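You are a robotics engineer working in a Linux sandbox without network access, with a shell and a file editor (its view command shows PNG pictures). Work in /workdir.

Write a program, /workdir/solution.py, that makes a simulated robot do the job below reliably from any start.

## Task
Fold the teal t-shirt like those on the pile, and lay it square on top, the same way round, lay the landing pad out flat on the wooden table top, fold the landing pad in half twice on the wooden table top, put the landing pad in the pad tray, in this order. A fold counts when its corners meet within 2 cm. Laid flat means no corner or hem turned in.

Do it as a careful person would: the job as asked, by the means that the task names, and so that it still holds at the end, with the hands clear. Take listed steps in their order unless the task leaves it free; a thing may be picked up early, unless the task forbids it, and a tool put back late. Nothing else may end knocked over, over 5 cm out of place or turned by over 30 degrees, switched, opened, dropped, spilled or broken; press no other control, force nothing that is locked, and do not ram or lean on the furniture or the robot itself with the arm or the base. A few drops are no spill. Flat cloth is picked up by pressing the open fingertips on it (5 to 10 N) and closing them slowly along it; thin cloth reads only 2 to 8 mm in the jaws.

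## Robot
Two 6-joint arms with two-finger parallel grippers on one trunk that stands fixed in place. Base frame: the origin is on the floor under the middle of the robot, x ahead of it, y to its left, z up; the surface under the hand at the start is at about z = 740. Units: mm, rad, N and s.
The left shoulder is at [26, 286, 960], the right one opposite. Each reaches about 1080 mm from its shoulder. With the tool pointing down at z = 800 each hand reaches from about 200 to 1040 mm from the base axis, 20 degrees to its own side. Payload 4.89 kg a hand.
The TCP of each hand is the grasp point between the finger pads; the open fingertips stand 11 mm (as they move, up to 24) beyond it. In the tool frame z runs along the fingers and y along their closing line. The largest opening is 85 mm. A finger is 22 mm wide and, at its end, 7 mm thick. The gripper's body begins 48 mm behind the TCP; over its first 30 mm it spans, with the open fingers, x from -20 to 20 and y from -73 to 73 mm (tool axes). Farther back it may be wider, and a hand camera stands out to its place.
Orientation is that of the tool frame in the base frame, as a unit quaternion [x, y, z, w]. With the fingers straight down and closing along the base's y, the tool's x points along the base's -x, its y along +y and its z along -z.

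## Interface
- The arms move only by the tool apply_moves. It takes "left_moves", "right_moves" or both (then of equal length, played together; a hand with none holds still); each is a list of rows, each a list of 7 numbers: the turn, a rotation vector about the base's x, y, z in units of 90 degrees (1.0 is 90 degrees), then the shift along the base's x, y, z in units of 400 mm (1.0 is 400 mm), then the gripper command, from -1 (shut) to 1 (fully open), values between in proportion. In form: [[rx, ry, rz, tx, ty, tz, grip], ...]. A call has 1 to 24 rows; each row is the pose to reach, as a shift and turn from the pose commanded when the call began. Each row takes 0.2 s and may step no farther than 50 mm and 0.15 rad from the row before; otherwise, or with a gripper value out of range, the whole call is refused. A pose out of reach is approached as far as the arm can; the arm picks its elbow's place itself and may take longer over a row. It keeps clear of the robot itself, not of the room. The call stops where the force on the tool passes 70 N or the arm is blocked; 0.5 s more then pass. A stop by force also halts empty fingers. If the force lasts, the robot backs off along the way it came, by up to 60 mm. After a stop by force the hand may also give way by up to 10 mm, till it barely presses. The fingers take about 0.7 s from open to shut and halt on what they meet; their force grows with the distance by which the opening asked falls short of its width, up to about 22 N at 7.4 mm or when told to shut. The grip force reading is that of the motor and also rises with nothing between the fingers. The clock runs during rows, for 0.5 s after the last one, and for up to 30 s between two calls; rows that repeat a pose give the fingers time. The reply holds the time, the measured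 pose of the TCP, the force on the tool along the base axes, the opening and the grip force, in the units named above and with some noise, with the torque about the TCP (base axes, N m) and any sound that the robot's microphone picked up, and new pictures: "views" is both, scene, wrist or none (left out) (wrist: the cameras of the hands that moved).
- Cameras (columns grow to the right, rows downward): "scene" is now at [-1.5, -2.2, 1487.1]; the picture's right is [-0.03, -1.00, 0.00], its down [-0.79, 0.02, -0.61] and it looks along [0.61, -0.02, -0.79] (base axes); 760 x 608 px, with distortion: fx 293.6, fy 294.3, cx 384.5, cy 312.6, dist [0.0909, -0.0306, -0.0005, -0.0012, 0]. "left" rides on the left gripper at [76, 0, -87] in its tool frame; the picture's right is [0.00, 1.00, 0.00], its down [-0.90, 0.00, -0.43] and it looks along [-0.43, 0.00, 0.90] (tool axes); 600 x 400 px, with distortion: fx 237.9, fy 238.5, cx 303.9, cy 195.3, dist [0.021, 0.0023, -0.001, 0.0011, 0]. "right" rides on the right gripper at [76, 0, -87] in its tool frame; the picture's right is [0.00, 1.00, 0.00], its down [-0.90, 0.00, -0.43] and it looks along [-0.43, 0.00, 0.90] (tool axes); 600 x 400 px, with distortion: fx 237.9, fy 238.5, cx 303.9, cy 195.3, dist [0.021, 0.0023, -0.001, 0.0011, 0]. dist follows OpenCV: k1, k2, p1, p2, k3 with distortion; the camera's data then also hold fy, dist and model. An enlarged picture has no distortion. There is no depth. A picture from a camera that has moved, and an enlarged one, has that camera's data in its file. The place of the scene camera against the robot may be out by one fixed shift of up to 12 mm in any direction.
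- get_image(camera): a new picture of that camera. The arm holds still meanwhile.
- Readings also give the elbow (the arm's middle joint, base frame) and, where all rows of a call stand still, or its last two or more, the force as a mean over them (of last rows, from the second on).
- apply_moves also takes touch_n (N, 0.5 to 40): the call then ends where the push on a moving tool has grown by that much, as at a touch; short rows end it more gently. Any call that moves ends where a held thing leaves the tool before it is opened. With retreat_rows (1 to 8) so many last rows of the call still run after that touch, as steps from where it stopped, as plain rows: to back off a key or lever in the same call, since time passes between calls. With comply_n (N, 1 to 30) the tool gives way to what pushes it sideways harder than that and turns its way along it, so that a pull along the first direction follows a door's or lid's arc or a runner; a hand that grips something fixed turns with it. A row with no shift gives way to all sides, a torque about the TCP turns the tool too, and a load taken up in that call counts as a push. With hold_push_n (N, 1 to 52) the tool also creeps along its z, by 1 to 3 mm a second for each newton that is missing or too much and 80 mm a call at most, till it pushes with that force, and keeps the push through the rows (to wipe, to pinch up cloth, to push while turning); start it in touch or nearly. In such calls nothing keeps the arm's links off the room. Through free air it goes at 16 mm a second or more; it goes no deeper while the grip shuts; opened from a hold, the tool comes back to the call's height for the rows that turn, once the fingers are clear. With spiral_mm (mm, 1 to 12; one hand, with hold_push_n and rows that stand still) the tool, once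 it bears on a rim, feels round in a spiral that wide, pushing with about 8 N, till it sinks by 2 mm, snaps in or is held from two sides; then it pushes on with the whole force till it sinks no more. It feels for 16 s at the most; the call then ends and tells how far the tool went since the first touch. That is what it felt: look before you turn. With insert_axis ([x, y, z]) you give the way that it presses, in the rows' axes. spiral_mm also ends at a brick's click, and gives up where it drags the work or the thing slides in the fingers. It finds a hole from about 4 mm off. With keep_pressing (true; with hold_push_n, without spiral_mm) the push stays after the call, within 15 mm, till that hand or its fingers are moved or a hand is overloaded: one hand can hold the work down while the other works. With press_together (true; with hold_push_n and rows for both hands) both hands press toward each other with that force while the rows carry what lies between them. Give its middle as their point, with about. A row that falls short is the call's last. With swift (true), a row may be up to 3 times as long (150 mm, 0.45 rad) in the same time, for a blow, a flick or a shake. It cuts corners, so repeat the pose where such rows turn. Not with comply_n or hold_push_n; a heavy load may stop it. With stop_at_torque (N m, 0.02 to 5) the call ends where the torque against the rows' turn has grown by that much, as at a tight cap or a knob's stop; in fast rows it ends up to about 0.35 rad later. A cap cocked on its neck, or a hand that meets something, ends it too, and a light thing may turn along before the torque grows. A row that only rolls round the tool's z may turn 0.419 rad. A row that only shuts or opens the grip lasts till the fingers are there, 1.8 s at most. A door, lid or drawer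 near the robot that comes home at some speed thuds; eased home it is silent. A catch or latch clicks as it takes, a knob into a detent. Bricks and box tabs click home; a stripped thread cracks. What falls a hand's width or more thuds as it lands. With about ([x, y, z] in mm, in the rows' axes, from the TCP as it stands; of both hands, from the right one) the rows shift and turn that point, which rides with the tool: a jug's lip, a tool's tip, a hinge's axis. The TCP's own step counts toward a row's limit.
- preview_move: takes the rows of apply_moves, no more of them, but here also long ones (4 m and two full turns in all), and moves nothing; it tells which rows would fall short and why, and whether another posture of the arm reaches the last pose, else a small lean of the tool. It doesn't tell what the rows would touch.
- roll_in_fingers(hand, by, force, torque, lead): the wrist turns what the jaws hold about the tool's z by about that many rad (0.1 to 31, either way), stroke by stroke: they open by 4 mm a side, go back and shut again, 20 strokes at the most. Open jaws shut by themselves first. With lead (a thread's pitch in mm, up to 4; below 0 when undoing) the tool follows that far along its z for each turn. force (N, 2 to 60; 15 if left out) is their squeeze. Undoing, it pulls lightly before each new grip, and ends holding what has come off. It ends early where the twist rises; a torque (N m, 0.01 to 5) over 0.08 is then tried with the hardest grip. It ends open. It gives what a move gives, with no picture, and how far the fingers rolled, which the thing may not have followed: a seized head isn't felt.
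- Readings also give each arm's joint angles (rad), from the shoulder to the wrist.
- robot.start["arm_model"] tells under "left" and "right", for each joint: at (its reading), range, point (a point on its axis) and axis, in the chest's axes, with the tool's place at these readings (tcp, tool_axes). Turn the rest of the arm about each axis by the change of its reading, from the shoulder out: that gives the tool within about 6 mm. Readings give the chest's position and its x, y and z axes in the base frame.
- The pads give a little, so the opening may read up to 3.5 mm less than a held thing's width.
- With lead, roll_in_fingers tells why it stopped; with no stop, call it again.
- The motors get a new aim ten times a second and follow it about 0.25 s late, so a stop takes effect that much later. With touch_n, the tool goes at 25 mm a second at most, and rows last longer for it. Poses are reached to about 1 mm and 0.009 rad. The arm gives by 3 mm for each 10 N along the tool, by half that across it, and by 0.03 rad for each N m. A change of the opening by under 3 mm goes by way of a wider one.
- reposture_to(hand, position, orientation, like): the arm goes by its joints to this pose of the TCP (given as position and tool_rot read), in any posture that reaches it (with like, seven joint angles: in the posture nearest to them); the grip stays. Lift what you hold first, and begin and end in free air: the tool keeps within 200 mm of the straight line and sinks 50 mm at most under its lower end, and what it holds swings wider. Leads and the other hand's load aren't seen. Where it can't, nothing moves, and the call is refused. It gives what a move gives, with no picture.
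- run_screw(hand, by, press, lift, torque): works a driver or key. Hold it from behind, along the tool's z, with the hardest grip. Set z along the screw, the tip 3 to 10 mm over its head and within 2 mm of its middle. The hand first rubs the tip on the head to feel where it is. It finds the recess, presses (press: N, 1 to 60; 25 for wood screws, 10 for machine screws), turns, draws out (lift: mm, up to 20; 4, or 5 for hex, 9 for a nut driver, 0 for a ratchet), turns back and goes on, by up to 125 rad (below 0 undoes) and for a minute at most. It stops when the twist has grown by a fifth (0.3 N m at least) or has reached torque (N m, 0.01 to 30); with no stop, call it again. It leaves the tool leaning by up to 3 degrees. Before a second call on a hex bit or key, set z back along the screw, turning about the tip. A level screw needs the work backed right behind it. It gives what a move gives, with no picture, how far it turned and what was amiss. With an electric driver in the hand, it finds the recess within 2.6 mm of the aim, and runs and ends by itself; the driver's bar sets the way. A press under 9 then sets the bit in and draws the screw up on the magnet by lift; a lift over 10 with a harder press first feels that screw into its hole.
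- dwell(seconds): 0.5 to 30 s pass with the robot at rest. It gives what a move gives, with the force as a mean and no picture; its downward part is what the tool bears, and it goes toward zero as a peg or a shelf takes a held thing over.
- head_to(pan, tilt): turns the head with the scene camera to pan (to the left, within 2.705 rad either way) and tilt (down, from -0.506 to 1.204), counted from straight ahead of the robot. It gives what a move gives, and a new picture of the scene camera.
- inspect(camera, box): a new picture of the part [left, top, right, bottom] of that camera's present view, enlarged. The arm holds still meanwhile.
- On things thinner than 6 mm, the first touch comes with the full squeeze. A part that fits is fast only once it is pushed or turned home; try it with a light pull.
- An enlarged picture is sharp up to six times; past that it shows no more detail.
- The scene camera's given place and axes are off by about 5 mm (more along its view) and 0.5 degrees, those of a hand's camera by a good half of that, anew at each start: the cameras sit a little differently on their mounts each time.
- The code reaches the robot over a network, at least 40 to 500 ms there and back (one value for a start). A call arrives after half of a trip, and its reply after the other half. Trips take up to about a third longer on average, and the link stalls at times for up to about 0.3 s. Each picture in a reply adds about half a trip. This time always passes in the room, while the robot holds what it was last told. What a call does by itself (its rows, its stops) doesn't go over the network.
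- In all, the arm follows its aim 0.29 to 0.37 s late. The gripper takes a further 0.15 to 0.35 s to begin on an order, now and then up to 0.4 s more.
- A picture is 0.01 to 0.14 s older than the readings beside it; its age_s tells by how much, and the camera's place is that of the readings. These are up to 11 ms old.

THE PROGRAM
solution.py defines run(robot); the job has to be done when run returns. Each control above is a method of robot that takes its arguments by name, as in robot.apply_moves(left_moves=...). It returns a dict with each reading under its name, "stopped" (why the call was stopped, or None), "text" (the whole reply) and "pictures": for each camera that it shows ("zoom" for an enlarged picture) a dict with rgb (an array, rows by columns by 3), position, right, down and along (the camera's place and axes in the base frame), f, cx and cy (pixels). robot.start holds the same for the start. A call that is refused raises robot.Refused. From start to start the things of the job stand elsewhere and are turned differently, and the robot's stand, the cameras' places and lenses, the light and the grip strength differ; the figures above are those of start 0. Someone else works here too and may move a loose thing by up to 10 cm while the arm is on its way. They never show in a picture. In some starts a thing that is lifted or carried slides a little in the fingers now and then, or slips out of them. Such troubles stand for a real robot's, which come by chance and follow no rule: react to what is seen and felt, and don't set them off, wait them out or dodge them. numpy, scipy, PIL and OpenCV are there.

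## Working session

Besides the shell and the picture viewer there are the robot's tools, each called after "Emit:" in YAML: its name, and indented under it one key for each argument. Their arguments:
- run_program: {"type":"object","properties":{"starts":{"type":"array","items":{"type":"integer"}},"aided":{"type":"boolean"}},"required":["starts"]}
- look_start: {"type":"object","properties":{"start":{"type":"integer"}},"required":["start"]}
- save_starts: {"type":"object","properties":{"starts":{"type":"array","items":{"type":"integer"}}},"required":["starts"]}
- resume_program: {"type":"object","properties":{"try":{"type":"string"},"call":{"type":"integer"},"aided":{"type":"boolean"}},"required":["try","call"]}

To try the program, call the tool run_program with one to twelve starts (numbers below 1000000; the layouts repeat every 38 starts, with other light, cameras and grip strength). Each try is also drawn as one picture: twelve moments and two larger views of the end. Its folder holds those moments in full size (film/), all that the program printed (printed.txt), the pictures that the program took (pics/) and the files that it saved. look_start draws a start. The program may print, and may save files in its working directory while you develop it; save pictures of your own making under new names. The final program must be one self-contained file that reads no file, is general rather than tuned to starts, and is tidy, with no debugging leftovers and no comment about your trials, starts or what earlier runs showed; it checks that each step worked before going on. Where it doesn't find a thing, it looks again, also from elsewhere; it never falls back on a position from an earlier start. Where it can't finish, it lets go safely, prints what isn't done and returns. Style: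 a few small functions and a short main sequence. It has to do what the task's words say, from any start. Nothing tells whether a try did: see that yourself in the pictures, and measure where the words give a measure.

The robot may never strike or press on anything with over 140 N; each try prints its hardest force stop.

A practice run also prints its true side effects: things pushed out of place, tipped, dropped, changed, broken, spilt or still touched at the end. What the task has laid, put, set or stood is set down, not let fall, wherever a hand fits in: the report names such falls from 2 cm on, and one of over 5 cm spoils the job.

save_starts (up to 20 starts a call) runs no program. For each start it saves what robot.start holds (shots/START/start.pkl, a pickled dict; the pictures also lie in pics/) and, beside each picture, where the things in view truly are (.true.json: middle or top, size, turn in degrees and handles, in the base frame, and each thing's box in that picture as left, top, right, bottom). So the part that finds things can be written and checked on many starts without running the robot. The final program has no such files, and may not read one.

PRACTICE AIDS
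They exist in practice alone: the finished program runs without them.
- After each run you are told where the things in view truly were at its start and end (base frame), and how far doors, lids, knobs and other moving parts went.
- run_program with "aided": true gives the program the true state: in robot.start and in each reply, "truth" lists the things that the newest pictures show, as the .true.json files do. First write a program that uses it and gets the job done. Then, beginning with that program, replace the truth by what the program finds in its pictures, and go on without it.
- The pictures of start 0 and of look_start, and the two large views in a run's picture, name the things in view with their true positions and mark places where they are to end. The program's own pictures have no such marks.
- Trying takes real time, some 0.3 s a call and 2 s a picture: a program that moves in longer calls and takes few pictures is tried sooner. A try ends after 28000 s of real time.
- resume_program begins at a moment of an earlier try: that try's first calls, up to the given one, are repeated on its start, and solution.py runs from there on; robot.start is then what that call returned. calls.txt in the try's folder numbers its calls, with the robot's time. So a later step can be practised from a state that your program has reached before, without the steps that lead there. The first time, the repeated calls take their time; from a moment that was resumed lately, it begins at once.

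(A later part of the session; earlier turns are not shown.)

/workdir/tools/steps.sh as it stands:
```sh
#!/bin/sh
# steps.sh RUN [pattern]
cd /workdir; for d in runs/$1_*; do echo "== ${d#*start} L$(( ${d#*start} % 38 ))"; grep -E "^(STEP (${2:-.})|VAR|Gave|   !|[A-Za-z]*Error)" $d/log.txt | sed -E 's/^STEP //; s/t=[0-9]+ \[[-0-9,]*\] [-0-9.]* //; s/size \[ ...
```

```bash
cd /workdir; cat src/30_cloth* src/40_shirt*
```

```text
# ---------------------------------------------------------------- handling cloth

# Ways to lay hanging cloth down: (u, height, lean along u, v) of the hands, in the frame that the cloth is to fill
SIDES_UNDER = [(120, 345, 0, 0), (-75, 151, 0, 0), (70, 14, 0.6, 0)]
HEM_UNDER = [(150, 228, 0, 0), (120, 200, 0, 0), (-95, 25, -0.6, 0)]
SPREAD = [(-220, 460, 0, 0), (-215, 350, 0, 0), (119, 45, 0, 0), (159, 12, 0, 0)]
DOUBLED = [(150, 210, 0, 0), (85, 160, 0, 0), (10, 85, -0.3, 0), (-75, 11, -0.6, 0)]
# Ways to draw a pack into its place: (u, height) of the hand, counted from where it belongs
ONTO_PILE = [(-110, PILE_TOP + 58), (-22, PILE_TOP + 52), (-2, PILE_TOP + 20)]
INTO_TRAY = [(-136, TRAY_RIM + 37), (-41, TRAY_RIM + 10), (14, 12)]
# Turns of the two hands that make their jaws close along u, or across it
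CLOSING = (0, 0, 0.33, 0.67, 1, 1, 1)
ALONG, ACROSS = (-QUARTER, QUARTER), (0, 0)


def abreast(frame, half, u, height, lean=0.0, v=0.0, turns=ALONG, opening=0.0):
    """Both hands side by side in a frame; they lean apart if they are close."""
    tilt = np.interp(half, (90, 130), (0.2, 0)) * abs(np.sin(turns[0]))
    return {h: pose(frame.at(u, v + SIDE[h] * half), height, frame.angle + turn, (lean, SIDE[h] * tilt) @ frame.axes, opening)
            for h, turn in zip(HANDS, turns)}


def between(left, right):
    """The frame and the half distance of two hands at these places."""
    return Frame((left + right) / 2, wrap(heading(left - right) - QUARTER)), np.linalg.norm(left - right) / 2


def halving(frame):
    """Both hands at the line that halves a rectangle."""
    return [abreast(frame.lengthwise(), frame.size.min() / 2 - 20, 0, 0)]


class Bench:
    """The robot at its table."""

    def __init__(self, robot):
        self.arms = Arms(robot)
        self.eye = Eye(robot, self.arms)
        self.table, self.seen, self.pinched = None, {}, []

    def find(self, thing, height, near=None):
        self.seen[thing] = self.eye.find(thing, height, near)
        return self.seen[thing]

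    def room(self, thing, wish, steps):
        """The frame nearest to the wish that is free for a thing and lets the arms run steps(frame)."""
        others = [hull(o) for name, o in self.seen.items() if name != thing]
        shifts = itertools.product(range(-300, 301, 30), range(-510, 511, 30), range(-300, 301, 75))
        for margin, (x, y, turn) in itertools.product((25, 0), sorted(shifts, key=np.linalg.norm)):
            frame = Frame(wish.centre + (x, y), wish.angle + turn / 500, wish.size)
            if (all(depth(self.table, p) > margin and all(depth(o, p) < -10 - margin for o in others) for p in frame.rim())
                    and all(map(feasible, steps(frame)))):
                return frame
        raise Failed(f"there is no room for the {thing}")

    def approach(self, thing, grips):
        """Brings the hands over their places, and makes sure that the thing is still there."""
        self.arms.go(*({h: moved(p, z * UP) for h, p in grips.items()} for z in (130, 65)))
        self.eye.confirm(self.seen[thing], min(p[2] for p in grips.values()))

    def pinch(self, grips, toward=None, push=7.5):
        """Presses the open fingers on the cloth and shuts them; a finger on the side `toward` stays in its place."""
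        arms = self.arms
        self.pinched = [p[:2] for p in grips.values()]
        arms.go({h: moved(p, rotation(p).apply(shortfall(p[6]) * UP)) for h, p in grips.items()}, pace=25)
        now = arms.laden = {h: arms.at(h) for h in grips}
        shut = {h: moved(p, opening=0) for h, p in now.items()}
        for h, p in now.items() if toward is not None else ():
            jaws = unit(p[3] + QUARTER)
            shut[h][:2] += np.sign((toward - p[:2]) @ jaws) * (p[6] / 2 - 3) * jaws
        arms.play([{h: p + part * (shut[h] - p) for h, p in now.items()}
                   for part in ((0, 0, 1, 1) if toward is None else CLOSING)], hold_push_n=push)
        arms.play([{h: moved(arms.at(h), 1.5 * UP) for h in grips}] * 3)
        require(arms.holding(grips), "a pinch missed the cloth")

    def unpinch(self, opening, height):
        """Sets the fingertips on the table and opens them along it, which takes the pleat out."""
        now = {h: self.arms.at(h) for h in self.arms.laden}
        self.arms.go(*({h: moved(p, (height - shortfall(o) - p[2]) * UP, o) for h, p in now.items()}
                       for o in (0, 0, opening / 2, opening, opening + 10)), pace=8)
        self.arms.let_go(opening + 10)

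    def wipe(self, thing, start, end, push=6):
        """Presses shut fingers on the cloth and slides it along the table."""
        self.approach(thing, start)
        self.arms.go(start, pace=25)
        start, end = eased(start), eased(end)
        self.arms.play([{h: p + (end[h] - p) * part for h, p in start.items()}
                        for part in np.r_[0, 0, np.linspace(0, 1, 14)]], hold_push_n=push)
        self.arms.go({h: moved(self.arms.at(h), 50 * UP) for h in end})

    def take(self, thing, left, right, height=2, turns=ALONG, slack=15):
        """Pinches cloth at two places, raises it a little and draws it taut."""
        frame, half = between(left, right)
        inward = 21 if turns == ACROSS else 0
        grips = abreast(frame, half, 0, height, turns=turns, opening=48)
        self.approach(thing, grips)
        self.pinch(grips, frame.centre if inward else None)
        for half in half - inward + np.arange(0, slack + 1, 3 if slack < 20 else 6):
            self.arms.go(*[abreast(frame, half, 0, 60, turns=turns)] * 4)
            require(self.arms.holding(HANDS), "the cloth slipped out")
            if self.arms.tension() > 2:
                break

    def lay(self, thing, wish, way, next_steps=halving):
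        """Lifts what both hands hold till it hangs, and lays it down near the wish, in reach for the next steps."""
        here, half = between(*(self.arms.at(h)[:2] for h in HANDS))
        half -= max(self.arms.tension() - 4, 0) / 1.5
        turns = [self.arms.at(h)[3] - here.angle for h in HANDS]

        def steps(frame):
            return [abreast(frame, half, *point, turns) for point in way]
        frame = self.room(thing, wish, lambda f: steps(f) + next_steps(f))
        first, *rest = steps(frame)
        halfway = Frame((3 * here.centre + frame.at(way[0][0])) / 4, (3 * here.angle + frame.angle) / 4)
        self.arms.go(abreast(halfway, half, 0, way[0][1], turns=turns), *[first] * 5, pace=28)
        self.arms.go(*rest, pace=18 if way[0][1] < 300 else 22)
        self.pinched = [p[:2] for p in rest[-1].values()]
        return frame

    def smooth_out(self, ahead):
        """Undoes the pleats of two pinches: the fingers open on the table while the hands move apart."""
        frame, half = between(*(self.arms.at(h)[:2] for h in HANDS))
        self.arms.go(abreast(frame, half, 0, 2, turns=ACROSS), pace=10)
        self.arms.play([eased(abreast(frame, half + 27 * part, ahead * u, 2 - 4 * part ** 2, turns=ACROSS, opening=54 * part))
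                        for part, u in zip((0, 0, 0.2, 0.4, 0.6, 0.8, 1, 1, 1, 1), (0,) * 7 + (7, 14, 21))], hold_push_n=5)
        self.arms.let_go(54)

    def tow(self, hand, pack, goal, onto, way):
        """Draws the folded cloth that a hand holds from the frame `pack` up into the frame `goal`."""
        held = self.arms.at(hand)

        def at(frame, ahead, height):
            return {hand: pose(frame.at(*pack.local(held[:2]) + (ahead, 0)), height, held[3] + frame.angle - pack.angle)}
        run_up = np.clip(-goal.local(pack.centre)[0] - 40, 140, 300)
        self.arms.go(at(pack, 5, held[2] + 47), at(goal, -run_up, way[0][1]), pace=18)
        require(self.arms.holding([hand]), "the cloth slipped out")
        self.eye.confirm(self.seen[onto], 20)
        self.arms.go(*(at(goal, *point) for point in way), pace=16)
        self.arms.let_go(30)


# ---------------------------------------------------------------- the t-shirt

def survey(bench):
    bench.eye.calibrate()
    bench.arms.park()
    wood = bench.eye.look().outlines(["wood"], 0)
    require(wood, "the table is nowhere to be seen")
    bench.table = hull(np.vstack(wood))
    bench.find("tray", TRAY_RIM - 10)
    bench.find("pad", 2)
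    bench.find("t-shirt", 3)
    return find_pile(bench, PILE_TOP - 8)


def find_pile(bench, height):
    """The frame of what tops the pile, as the right hand's camera sees it from above."""
    def seen_from(place):
        bench.arms.go({"right": pose(place + (25, 0), 290, 0, (0.1, 0), 85)})
        patches = bench.eye.from_hand("right").outlines(COLOURS["t-shirt"], height)
        return [o for o in patches if "t-shirt" not in bench.seen or depth(bench.seen["t-shirt"], o.mean(0)) < -40]
    for place in np.array([(520, -650), (600, -400), (650, -100)]):
        for rough in seen_from(place):
            for outline in seen_from(rough.mean(0)):
                if depth(outline, rough.mean(0)) > 0:
                    bench.seen["pile"] = outline
                    return Frame.fitted(outline, 0)
    raise Failed("the pile is nowhere to be seen")


def fold_sides(bench, pile):
    """Lifts the shirt by its left fold line and lays it down with both sides underneath."""
    outline = bench.find("t-shirt", 3)
    shirt = Frame.fitted(outline, pile.angle)
    hem = -shirt.size[0] / 2
    line = shirt.edges(outline, hem + 100).mean() + 0.45 * pile.size[1]
    shoulder, hem = shirt.turned(-1).edges(outline, -line)
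    bench.take("t-shirt", shirt.at(hem + 16, line), shirt.at(shoulder - 18, line), 4, (-QUARTER, -QUARTER))
    wish = Frame(shirt.at(30, -40), 0.87, (pile.size[1], shoulder - hem))
    laid = bench.lay("t-shirt", wish, SIDES_UNDER)
    bench.arms.let_go(26)
    strip = Frame.fitted(bench.find("t-shirt", 10, laid.centre), laid.angle - QUARTER)
    require(abs(strip.size[1] - pile.size[1]) < 45 and strip.size[0] > 1.7 * pile.size[0], "the shirt's sides are not folded")
    return strip


def fold_across(bench, strip, pile):
    """Lifts the strip by its middle and lays it beside the pile, the hem under the neck."""
    outline = bench.find("t-shirt", 10, strip.centre)
    strip = Frame.fitted(outline, strip.angle)
    left, right = strip.edges(outline, 0)
    bench.take("t-shirt", strip.at(0, left - 20), strip.at(0, right + 20), 8, slack=0)
    laid = bench.lay("t-shirt", Frame(pile.at(0, 340), pile.angle, pile.size), HEM_UNDER)
    bench.arms.let_go(26)
    pack = Frame.fitted(bench.find("t-shirt", 16, laid.centre), laid.angle)
    require(np.abs(pack.size - pile.size).max() < 45, "the shirt is not folded across")
    return pack


def stack(bench, pack):
    outline = bench.find("t-shirt", 16, pack.centre)
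    pack = Frame.fitted(outline, pack.angle)
    pile = find_pile(bench, PILE_TOP - 8)
    grip = {"right": pose(pack.at(0, pack.edges(outline, 0)[1] + 9), 7.5, pack.angle, -0.3 * pack.axes[1], 64)}
    bench.approach("t-shirt", grip)
    bench.pinch(grip, pack.centre)
    bench.tow("right", pack.turned(-1), pile.turned(-1), "pile", ONTO_PILE)
    del bench.seen["t-shirt"]
    bench.arms.park()
    top = find_pile(bench, PILE_TOP + 16)
    require(np.linalg.norm(top.centre - pile.centre) < 30 and (top.size < pile.size + 45).all(), "the shirt is not square on the pile")
```

```bash
cd /workdir; cat src/50_flat* src/60_fold* src/70_job*
```

```text
# ---------------------------------------------------------------- laying the landing pad out

def corners(outline):
    """The outline's pointed corners: their tips, their inward directions and how far they are from square."""
    before, after = (np.roll(outline, k, 0) - outline for k in (10, -10))
    sense = np.sign(cv2.contourArea(np.float32(outline), True))
    angles = np.angle((before @ [1, 1j]) / (after @ [1, 1j])) * sense % (2 * np.pi)
    tips = np.flatnonzero((angles == ndimage.minimum_filter1d(angles, 21, mode="wrap")) & (angles < 2.4))
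    return [(outline[i], unit(heading(before[i] + after[i])), abs(angles[i] - QUARTER)) for i in tips]


def farthest(outline, angle):
    return outline[np.argmax(outline @ unit(angle))]


def white_print(bench, outline):
    """The places on the pad that show its print."""
    places = outline.mean(0) + np.mgrid[-300:301:6, -300:301:6].reshape(2, -1).T
    return np.reshape([p for p in places[bench.eye.view.shows(["grey"], places, 4)] if depth(outline, p) > 3], (-1, 2))


def own_corners(bench, outline):
    """The outline's corners, each with a doubt that it is one of the pad's own, which are square and far from the print."""
    white = white_print(bench, outline)
    return [(tip, inward, 40 * odd + BARE_CORNER - np.linalg.norm(white - tip, axis=1).min(initial=BARE_CORNER))
            for tip, inward, odd in corners(outline) if depth(hull(outline), tip) < 5]


def in_the_clear(bench, place):
    return depth(bench.table, place) > 25 and depth(bench.seen["tray"], place) < -50


def open_space(bench):
    return bench.room("pad", Frame((560, -30), 0, (PAD_SIDE + 20, PAD_SIDE + 20)), lambda frame: [])


def draw_in(bench, outline):
    """Slides the pad by its leading part toward the open table, holding the tray down if the two touch."""
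    way = heading(open_space(bench).centre - outline.mean(0))
    place = farthest(outline, way)
    place = place + 50 * unit(heading(outline.mean(0) - place))
    tray, holding = bench.seen["tray"], {}
    if max(depth(tray, p) for p in outline) > -25:
        holding = {"left": pose(tray.mean(0) + 70 * unit(heading(outline.mean(0) - tray.mean(0))), TRAY_FLOOR + 2)}
    hand = "left" if place[1] > 0 and not holding else "right"
    bench.wipe("pad", {**holding, hand: pose(place, 3)}, {**holding, hand: pose(place + 130 * unit(way), 3)}, 10)


def draw_out(bench, outline):
    """Opens a gathered pad by sliding its near corners apart, and then the ends of a diagonal."""
    line, half = between(*(farthest(outline, a) - 20 * unit(a) for a in (1.5 * QUARTER, 2.5 * QUARTER)))

    def apart(frame):
        return [abreast(frame, PAD_SIDE / 2 - 12, 0, 3, turns=ACROSS)]
    goal = bench.room("pad", Frame(line.at(10, -120), line.angle, (40, PAD_SIDE)), apart)
    bench.wipe("pad", abreast(line, half, 0, 3, turns=ACROSS), *apart(goal), 5)
    outline = bench.find("pad", 2)
    near, far = (farthest(outline, a) - inset * unit(a) for a, inset in ((1.5 * QUARTER, 20), (-0.27 * QUARTER, 38)))
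    bench.wipe("pad", *({"left": pose(near, 3), "right": pose(p, 5)} for p in (far, near + 470 * unit(heading(far - near)))), 5)


def corner_grips(bench, outline):
    """Places to pinch at the two corners that most likely end one edge."""
    choices, rumpled = [], area(outline) < 0.95 * PAD_SIDE ** 2
    for left, right in itertools.permutations(own_corners(bench, outline), 2):
        edge, half = between(left[0], right[0])
        grips = [left[0] + 22 * left[1] - 22 * edge.axes[1], right[0] + 22 * right[1] + 22 * edge.axes[1]]
        line, apart = between(*grips)
        body = edge.local(outline)[:, 0]
        if (90 < half < 210 and abs(edge.angle) < (1.9 if rumpled and body.mean() < 0 else 0.85)
                and all(feasible(abreast(line, apart - w, 0, 0, turns=ACROSS), 0) for w in (0, 20))):
            pleats = sum(np.linalg.norm(p - q) < 70 for p in grips for q in bench.pinched)
            cramped = sum(not in_the_clear(bench, p) for p in grips)
            awkward = 50 * cramped + 10 * (pleats + abs(edge.angle) + 2 * (body.mean() > 0))
            choices.append((left[2] + right[2] + awkward + min(body.max(), -body.min()) - half, grips))
    return min(choices, key=lambda choice: choice[0])[1] if choices else []


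def hang_out(bench):
    """Lifts the pad by two corners and lays it down face up."""
    outline = bench.find("pad", 2)
    grips = corner_grips(bench, outline)
    if not (grips and all(in_the_clear(bench, p) for p in grips)):
        draw_in(bench, outline)
        raise Failed("the pad's corners were not free")
    line, half = between(*grips)
    face_up = len(white_print(bench, outline)) > 80
    ahead = 1 if (line.local(outline.mean(0))[0] < 0) == face_up else -1
    bench.take("pad", *grips, turns=ACROSS, slack=0.7 * PAD_SIDE - half)
    wish = Frame((560, -30), 1.3 * round(line.angle / QUARTER) * (ahead > 0), (PAD_SIDE + 20, PAD_SIDE + 20))
    bench.lay("pad", wish, np.multiply(SPREAD, (ahead, 1, 1, 1)))
    bench.smooth_out(ahead)


def lay_flat(bench):
    bench.find("tray", TRAY_RIM - 10)
    outline = bench.find("pad", 2)
    if area(outline) < 0.45 * PAD_SIDE ** 2:
        draw_out(bench, outline)
    attempt(4, hang_out, bench)
    outline = bench.find("pad", 2)
    flat = Frame.fitted(outline, 0)
    rim = Frame(flat.centre, flat.angle, (PAD_SIDE, PAD_SIDE)).rim()
    require(min(depth(outline, p) for p in rim) > -20 and area(outline) > 0.95 * PAD_SIDE ** 2, "the pad does not lie flat")
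    return flat


def shake_out(bench):
    """Lifts the pad by the top layer of one of its own corners, far from the print, till all folds fall open."""
    outline = bench.find("pad", 4)
    free = [corner for corner in own_corners(bench, outline) if in_the_clear(bench, corner[0] + 42 * corner[1])]
    require(free, "the pad's corners are not free")
    tip, inward, _ = min(free, key=lambda corner: corner[2])
    grip = {"left": pose(tip + 42 * inward, 4, wrap(heading(inward), np.pi), opening=46)}
    bench.approach("pad", grip)
    bench.pinch(grip)
    space = open_space(bench)
    bench.arms.go({"left": moved(grip["left"], 250 * UP, 0)}, {"left": pose(space.at(-120, 170), 580, -0.8)}, pace=30)
    bench.arms.go({"left": pose(space.at(-130, 150), 470, -0.8)}, {"left": pose(space.at(160, -160), 20, -0.8)}, pace=22)
    bench.unpinch(46, 3)


# ---------------------------------------------------------------- folding the landing pad

def corner_stack(bench, stack, floor):
    """The top layer's corner and the corners that show beside it, in the frame `stack`, whose u points out of the pad."""
    bench.arms.go({"left": pose(stack.at(-35), 80, wrap(stack.angle - np.pi), opening=60)}, pace=30)
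    view = bench.eye.from_hand("left", (200, 70, 410, 228))
    layers, whole = view.layers(floor + 5), view.outlines(COLOURS["pad"], floor + 2, 500)
    require(layers and whole, "the pad's corners are not where they were")
    top = stack.local(farthest(layers[0], stack.angle)) + (2, 0)
    tips = [stack.local(tip) for tip, inward, _ in corners(evenly(whole[0], 0.6)) if inward @ stack.axes[0] < -0.6]
    return top, [tip for tip in tips if np.linalg.norm(tip - top) > 5 and tip[0] > -30]


def even_corners(bench, angle, floor, covered=()):
    """Shifts the top layer till the corners that lie at this angle from the pad's middle meet."""
    stack = Frame(farthest(bench.find("pad", floor + 3), angle), angle)
    yaw = wrap(angle - np.pi)
    bench.arms.go({"left": pose(stack.at(-35), 140, yaw, opening=60)})
    for shifts in range(5):
        top, others = corner_stack(bench, stack, floor)
        others = others or [stack.local(tip) for tip in covered]
        apart = max(np.linalg.norm(a - b) for a in others + [top] for b in others + [top])
        shift = np.mean(others or [top], 0) - (4, 0) - top
        require(apart < 55, "the pad's corners are far apart")
        if apart < 12 or np.linalg.norm(shift) < 6 or shifts == 4:
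            return apart
        bench.pinch({"left": pose(stack.at(*top - (42, 0)), floor + 8, yaw, opening=44)}, push=5)
        bench.arms.go(*({"left": pose(stack.at(*top - (42, 0) + part * shift), floor + 18, yaw)} for part in (0, 0.7)), pace=8)
        bench.unpinch(44, floor + 7)


def swing(frame, half, turn):
    """The left hand on its way round the middle of the first fold."""
    height = np.interp(turn, (0, 0.35, 2.6, np.pi), (11, 60, 60, 24))
    lean = np.interp(turn, (0, 0.5), (0.6, -0.5))
    spoke = Frame(frame.at(-75 - 15 * np.sin(turn)), frame.angle + QUARTER - turn)
    return {"left": pose(spoke.at(np.sqrt(half ** 2 - height ** 2)), height, spoke.angle, lean * spoke.axes[1]),
            "right": parked("right")}


def fold_once(bench):
    """Lifts the pad by its middle and lays it down doubled; the left hand keeps hold of its end of the fold."""
    outline = bench.find("pad", 2)
    flat = Frame.fitted(outline, 0)
    left, right = flat.edges(outline, 0)
    bench.take("pad", flat.at(-5, left - 17), flat.at(1, right + 17), turns=(QUARTER, QUARTER))
    laid = bench.lay("pad", Frame((560, 0), -0.5, (PAD_SIDE / 2, PAD_SIDE)), DOUBLED,
                     lambda frame: [swing(frame, 175, turn) for turn in (1, 2, 3)])
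    require(bench.arms.holding(HANDS), "the cloth slipped out")
    bench.arms.let_go(26, ["right"])
    bench.arms.go({"right": moved(bench.arms.at("right"), 100 * UP)}, {"right": parked("right")})
    return laid


def fold_again(bench, laid):
    """Leads the held end of the fold round to the other end, which rolls one half over onto the other."""
    half = laid.local(bench.arms.at("left")[:2])[1]
    resting = [farthest(o, laid.angle - QUARTER / 2) for o in bench.eye.look(laid.rim()).outlines(COLOURS["pad"], 3)[:1]]
    bench.arms.go(*(swing(laid, half, turn) for turn in np.linspace(0, np.pi, 19)[1:]), pace=20)
    bench.arms.let_go(26)
    return Frame.fitted(bench.find("pad", 10), laid.angle + QUARTER), resting


def fold_pad(bench, first):
    if not next(first, False):
        attempt(3, shake_out, bench)
    attempt(4, lay_flat, bench)
    pack, covered = fold_again(bench, attempt(3, fold_once, bench))
    require(np.abs(pack.size - PAD_SIDE / 2).max() < 28, "the folds came out askew")
    require(attempt(3, even_corners, bench, pack.angle + 2.5 * QUARTER, 0, covered) < MEET, "the corners do not meet")
    return pack


def put_in_tray(bench, pack):
    outline = bench.find("pad", 10)
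    pack = Frame.fitted(outline, pack.angle)
    tray = Frame.fitted(bench.find("tray", TRAY_RIM - 10), heading(bench.seen["tray"].mean(0) - pack.at(-200)))
    fold = pack.turned(-1).edges(outline, 0)[0]
    grip = {"left": pose(pack.at(fold - 4), 8, pack.angle - QUARTER, opening=44)}
    bench.approach("pad", grip)
    bench.pinch(grip, pack.centre)
    bench.tow("left", pack, Frame(tray.at(0, -12), tray.angle), "tray", INTO_TRAY)
    require((np.abs(tray.local(bench.find("pad", 14))) < tray.size / 2 - 5).all(), "the pad is not inside the tray")
    return tray


# ---------------------------------------------------------------- the job

def attempt(tries, step, bench, *known):
    """Repeats a step till it works; after a failure the hands first set down what they hold."""
    for left in reversed(range(tries)):
        try:
            return step(bench, *known)
        except (Failed, bench.arms.robot.Refused) as why:
            print(f"{step.__name__}: {why}")
            bench.arms.put_down()
            require(left, why)


def run(robot):
    bench = Bench(robot)
    to_do = ["fold the t-shirt", "lay it on the pile", "lay out and fold the landing pad", "put it in the tray"]
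    try:
        pile = attempt(2, survey, bench)
        strip = attempt(3, fold_sides, bench, pile)
        shirt = attempt(3, fold_across, bench, strip, pile)
        to_do.pop(0)
        attempt(3, stack, bench, shirt)
        to_do.pop(0)
        pad = attempt(4, fold_pad, bench, iter([True]))
        to_do.pop(0)
        tray = attempt(3, put_in_tray, bench, pad)
        apart = attempt(3, even_corners, bench, tray.angle + 2.5 * QUARTER, TRAY_FLOOR)
        bench.arms.park()
        require(apart < MEET, "the corners do not meet in the tray")
        print("The job is done.")
    except (Failed, robot.Refused) as why:
        print(f"Gave up, as {why}. Not done: {', '.join(to_do)}.")
```

```bash
cd /workdir; cat dev/x.py dev/padonly.py dev/spy.py; cat tools/pad.sh tools/rb.sh
```

```text
STARTS = [76, 78, 79, 80, 102, 89, 92, 114, 116, 117, 118, 140]
VAR = STARTS.index(K); BUDGET = 300
#        inset l, r; u l, r; drift; lean hang l, r; lean end l, r
P = [(17, 17, -5, 1, 0, -0.6, 0.6, -0.6, 0.1), (17, 17, -5, 1, 0, 0, 0, -0.6, 0.3), (17, 17, -5, 1, 50, -0.6, 0.6, -0.6, -0.6), (17, 17, -5, 1, 50, -0.6, 0.6, -0.8, 0.3),
     (42, 17, -2, 1, 0, 0, 0, -0.6, -0.6), (62, 17, 0, 1, 0, 0, 0, -0.6, -0.6), (42, 8, 0, -2, 50, 0, 0, -0.6, -0.6), (62, 8, 2, -2, 50, 0, 0, -0.6, -0.6),
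     (17, 17, 1, -4, 0, 0, 0, -0.6, -0.6), (17, 17, 6, 1, 0, 0, 0, -0.6, -0.6), (17, 17, -5, 1, 110, 0, 0, -0.6, -0.6), (42, 42, -2, 1, 0, 0, 0, -0.6, -0.6)][VAR]
DOUBLED = np.add(DOUBLED, np.outer((1, 1, 0.5, 0), (0, 0, 0, -P[4])))
_abreast = abreast
def leaned(frame, half, u, height, lean=0.0, v=0.0, turns=ALONG, opening=0.0):
    part = lean / -0.6
    return {h: _abreast(frame, half, u, height, P[5 + i] + part * (P[7 + i] - P[5 + i]), v, turns, opening)[h] for i, h in enumerate(HANDS)}

def fold_once(bench):
    global abreast
    outline = bench.find("pad", 2)
    flat = Frame.fitted(outline, 0)
    left, right = flat.edges(outline, 0)
    bench.take("pad", flat.at(P[2], left - P[0]), flat.at(P[3], right + P[1]), turns=(QUARTER, QUARTER))
    abreast = leaned
    go = bench.arms.go
    def spied(*s, pace=42):
        if pace == 18: note(bench, "hang", between(*(bench.arms.at(h)[:2] for h in HANDS))[0], False)
        go(*s, pace=pace)
    bench.arms.go = spied
    laid = bench.lay("pad", Frame((560, 0), -0.5, (PAD_SIDE / 2, PAD_SIDE)), DOUBLED, lambda frame: [swing(frame, 175, turn) for turn in (1, 2, 3)])
    abreast = _abreast; bench.arms.go = go
    bench.arms.let_go(26, ["right"])
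    bench.arms.go({"right": moved(bench.arms.at("right"), 100 * UP)}, {"right": parked("right")})
    return Frame(laid.at(0, (P[0] - P[1]) / 2), laid.angle, laid.size)
fold_once = watched(fold_once)
def trial(bench):
    print("VAR", P)
    pack = attempt(1, fold_pad, bench, iter([True]))
    tray = attempt(1, put_in_tray, bench, pack)
def even_corners(*a): return 0

def dump(bench):
    a = bench.arms
    o = bench.find("t-shirt", 3); c = o.mean(0); p = bench.seen["pile"].mean(0)
    a.go({"right": pose(c, 100, 0, opening=48)}, {"right": pose(c, 0, 0, opening=48)})
    now = a.at("right"); a.play([{"right": moved(now, opening=x)} for x in (48, 0, 0)], hold_push_n=7.5)
    a.go({"right": pose(c + (0, -100), 330)}, {"right": pose(p + (0, -200), 330)}, {"right": pose(p + (0, -200), 300, opening=60)}, pace=46)
    del bench.seen["t-shirt"]

def snap(bench, name, places, height=10):
    bench.eye.look(places, height); bench.arms.robot.keep(name)

def run(robot):
    bench = Bench(Spy(robot))
    try:
        survey(bench); dump(bench); trial(bench)
    except Exception as e:
        print("Gave up", traceback.format_exc()[-600:] if not isinstance(e, Failed) else e)

STARTS = [76, 78, 79, 80, 83, 84, 85, 86, 88, 89, 92, 98]
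VAR = STARTS.index(K) if K in STARTS else 0

def hand_snap(bench, name, hands=HANDS, box=(100, 30, 500, 330)):
    for h in hands:
        bench.eye.robot.inspect(camera=h, box=list(box)); bench.arms.robot.keep(name + "_" + h)

def true_corners(bench):
    return np.array(bench.arms.robot.truth["landing pad"]["own_corners"])


def trial(bench, first=True):
    pad = attempt(1, fold_pad, bench, iter([first]))
    tray = attempt(2, put_in_tray, bench, pad)
    attempt(2, even_corners, bench, tray.angle + 2.5 * QUARTER, TRAY_FLOOR)
    bench.find("pad", 10); bench.arms.robot.keep("end")

def note(bench, tag, f, pic=True):
    arms = bench.arms
    bench.eye.look(Frame(f.centre, f.angle, (380, 260)).rim(), 40)
    if pic: arms.robot.keep(tag)
    c = true_corners(bench)
    print("STEP", tag, I(f.local(c[:, :2])), I(c[:, 2] - 740), "d03", I(np.r_[f.local(c[0, :2]) - f.local(c[3, :2]), c[0, 2] - c[3, 2]]), "d12", I(np.r_[f.local(c[1, :2]) - f.local(c[2, :2]), c[1, 2] - c[2, 2]]), arms.opening("left"), arms.opening("right"), "T %.1f" % arms.tension(), "top", arms.robot.truth["landing pad"]["top_z"] - 740)



import pickle, time, sys, os, re, traceback
T0 = time.time(); BUDGET = 9999
STD = ("time_s", "left_", "right_", "chest", "head", "left joints", "right joints", "stops so far")
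np.set_printoptions(suppress=True, precision=2, linewidth=200)
I = lambda v: str(np.round(v).astype(int).tolist()).replace(" ", "")
_m = re.search(r"start(\d+)", os.getcwd()); K = int(_m.group(1)) if _m else 0


class Spy:
    def __init__(s, robot):
        s.r = robot; s.start = robot.start; s.Refused = robot.Refused; s.truth = {}; s.n = 0; s.calls = 0; s.last = robot.start; s.zoom = None
        sys.stdout = open("log.txt", "w", buffering=1)
        s.note(robot.start)

    def note(s, r):
        t = r.get("truth") or []
        for o in t if isinstance(t, list) else t.get("things", []):
            if o["name"].startswith("folded") and o["centre"][2] < 760: continue
            s.truth.setdefault(o["name"], {}).update(o)
            old = s.truth.get("_" + o["name"])
            if "corners" in o and (old is None or np.abs(np.array(old) - o["own_corners"]).max() > 2):
                s.truth["_" + o["name"]] = o["own_corners"]
                print("    TRUE", o["name"][:4], str([o["own_corners"], o.get("neck"), o["top_z"], o["lies_open"]]).replace(".0,", ",").replace(".0]", "]").replace(" ", ""))

    def __getattr__(s, name):
        def call(**kw):
            if s.last["time_s"] - s.start["time_s"] > BUDGET: raise TimeoutError("budget")
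            r = getattr(s.r, name)(**kw)
            s.calls += 1
            if name == "apply_moves":
                s.last = r
                for l in r["text"].split("\n"):
                    if not l.startswith(STD): print("   ! call", s.calls, l[:200])
                s.say("   hold" if "hold_push_n" in kw else "      ")
            s.zoom = r.get("pictures", {}).get("zoom", s.zoom)
            s.note(r)
            return r
        return call

    def say(s, tag=""):
        L = s.last
        print(tag, "#%d t=%.0f w=%.0f" % (s.calls, L["time_s"], time.time() - T0), *["%s %s F%s o%.1f g%.0f" % (h[0], I(L[h + "_position"]), I(L[h + "_wrist_force"]), L[h + "_opening"], L[h + "_grip_force"]) for h in HANDS])

    def keep(s, name):
        s.n += 1
        name = "%02d_%s" % (s.n, name)
        pickle.dump({**s.zoom, "truth": s.truth, "error": s.bench.eye.error}, open(name + ".pkl", "wb"))
        cv2.imwrite(name + ".png", s.zoom["rgb"][:, :, ::-1])


FITS = []
_fitted = Frame.fitted.__func__
def _fit(cls, outline, near):
    FITS.append(_fitted(cls, outline, near)); return FITS[-1]
Frame.fitted = classmethod(_fit)


def spread(c3):
    d = np.linalg.norm(c3[:, None] - c3, axis=2)
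    return d.max() if d.max() < 250 else np.sort(d)[:, 1].max()


def watched(step):
    def inner(bench, *a, **k):
        s = bench.arms.robot; s.bench = bench; name = step.__name__; verdict = "ok"; out = None
        print("BEGIN", name, "#%d" % s.calls)
        try:
            out = step(bench, *a, **k)
            return out
        except Exception as e:
            verdict = "FAIL " + str(e); raise
        finally:
            if name in ("draw_out", "shake_out") and verdict == "ok": Frame.fitted(bench.find("pad", 2), 0)
            if name == "fold_once" and verdict == "ok": bench.eye.look(out.rim()); FITS.append(out.turned(1))
            if name != "even_corners": s.keep(name)
            f = FITS[-1] if FITS else Frame((0, 0), 0); t = ""
            shirt = name in SHIRT_STEPS
            o = s.truth.get("teal t-shirt" if shirt else "landing pad")
            if name == "corner_stack": f = a[0]; t = "seen %s %s " % (I(out[0]), I(out[1])) if out else ""
            if name == "even_corners" and out is not None: t = "apart %.0f " % out
            if o and name != "survey":
                c3 = np.array(o["own_corners"]); c = f.local(c3[:, :2])
                if shirt: t = "corners %s neck %s" % (I(c), I(f.local(o["neck"][:2])))
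                elif name in ("lay_flat", "draw_out", "hang_out", "shake_out"): t = "sides " + I(np.linalg.norm(c - np.roll(c, 1, 0), axis=1)) + " diag " + I(np.linalg.norm(c[:2] - c[2:], axis=1)) + " turn %.1f" % heading((c3[3] - c3[0])[:2])
                elif name == "fold_once": t = "pairs %s %s max %.0f" % (I(c[0] - c[3]), I(c[1] - c[2]), spread(c3))
                elif name == "corner_stack": t += "true %s z %s max %.0f" % (I(c[[1, 2, 3, 0]]), I(c3[[1, 2, 3, 0], 2] - 740), spread(c3))
                elif name == "take_doubled": t = "centres top %.1f bottom %.1f" % (c[:2, 0].mean(), c[2:, 0].mean())
                else: t += "up %s max %.0f" % (I(c[[2, 3, 0]] - c[1]), spread(c3))
                t += " top %d open %.2f" % (o["top_z"] - 740, o["lies_open"])
            if o and name in ("survey", "stack"): t += " pile " + I(f.local(s.truth["folded teal t-shirt"]["centre"][:2]))
            print("STEP", name, "t=%.0f" % s.last["time_s"], I(f.centre), "%.2f" % f.angle, "size", I(f.size), t, verdict)
    inner.__name__ = step.__name__
    return inner


SHIRT_STEPS = ("survey", "fold_sides", "fold_across", "stack")
for _n in SHIRT_STEPS + ("hang_out", "draw_out", "shake_out", "lay_flat", "fold_once", "fold_again", "corner_stack", "even_corners", "put_in_tray"): globals()[_n] = watched(globals()[_n])
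_run = run
def run(robot):
    try: _run(Spy(robot))
    except Exception: print("Gave up", traceback.format_exc()[-400:].replace("\n", "|"))
#!/bin/sh
/workdir/tools/steps.sh $1 'hang|lay_flat|fold_once|fold_again|nudge|put_in' | sed -E 's/ open [0-9.]*//; s/size \S+ //; s/^hang_out.*FAIL/h:/; /^hang_out/d; s/^hang .*d03 (\S+) d12 (\S+) .*/H \1 \2/; s/ diag / /; s/ turn \S+ top / z/; s/ FAIL the pad does not lie flat/ FAIL/; s/^VAR //; s/, /,/g; s/stopped in row//; s/: the force on the tool passed its limit at//' | tr '\n' ' ' | sed "s/== /\n/g; s/fold_once //g; s/fold_again up/T/g; s/put_in_tray up/TRAY/g; s/lay_flat sides//g; s/the pad's corners were not free/in/g; s/ top [0-9][0-9] / /g"; echo; date
#!/bin/sh
cd /workdir && tools/build.sh dev/spy.py dev/padonly.py dev/errs.py dev/res.py "$@"; date
```

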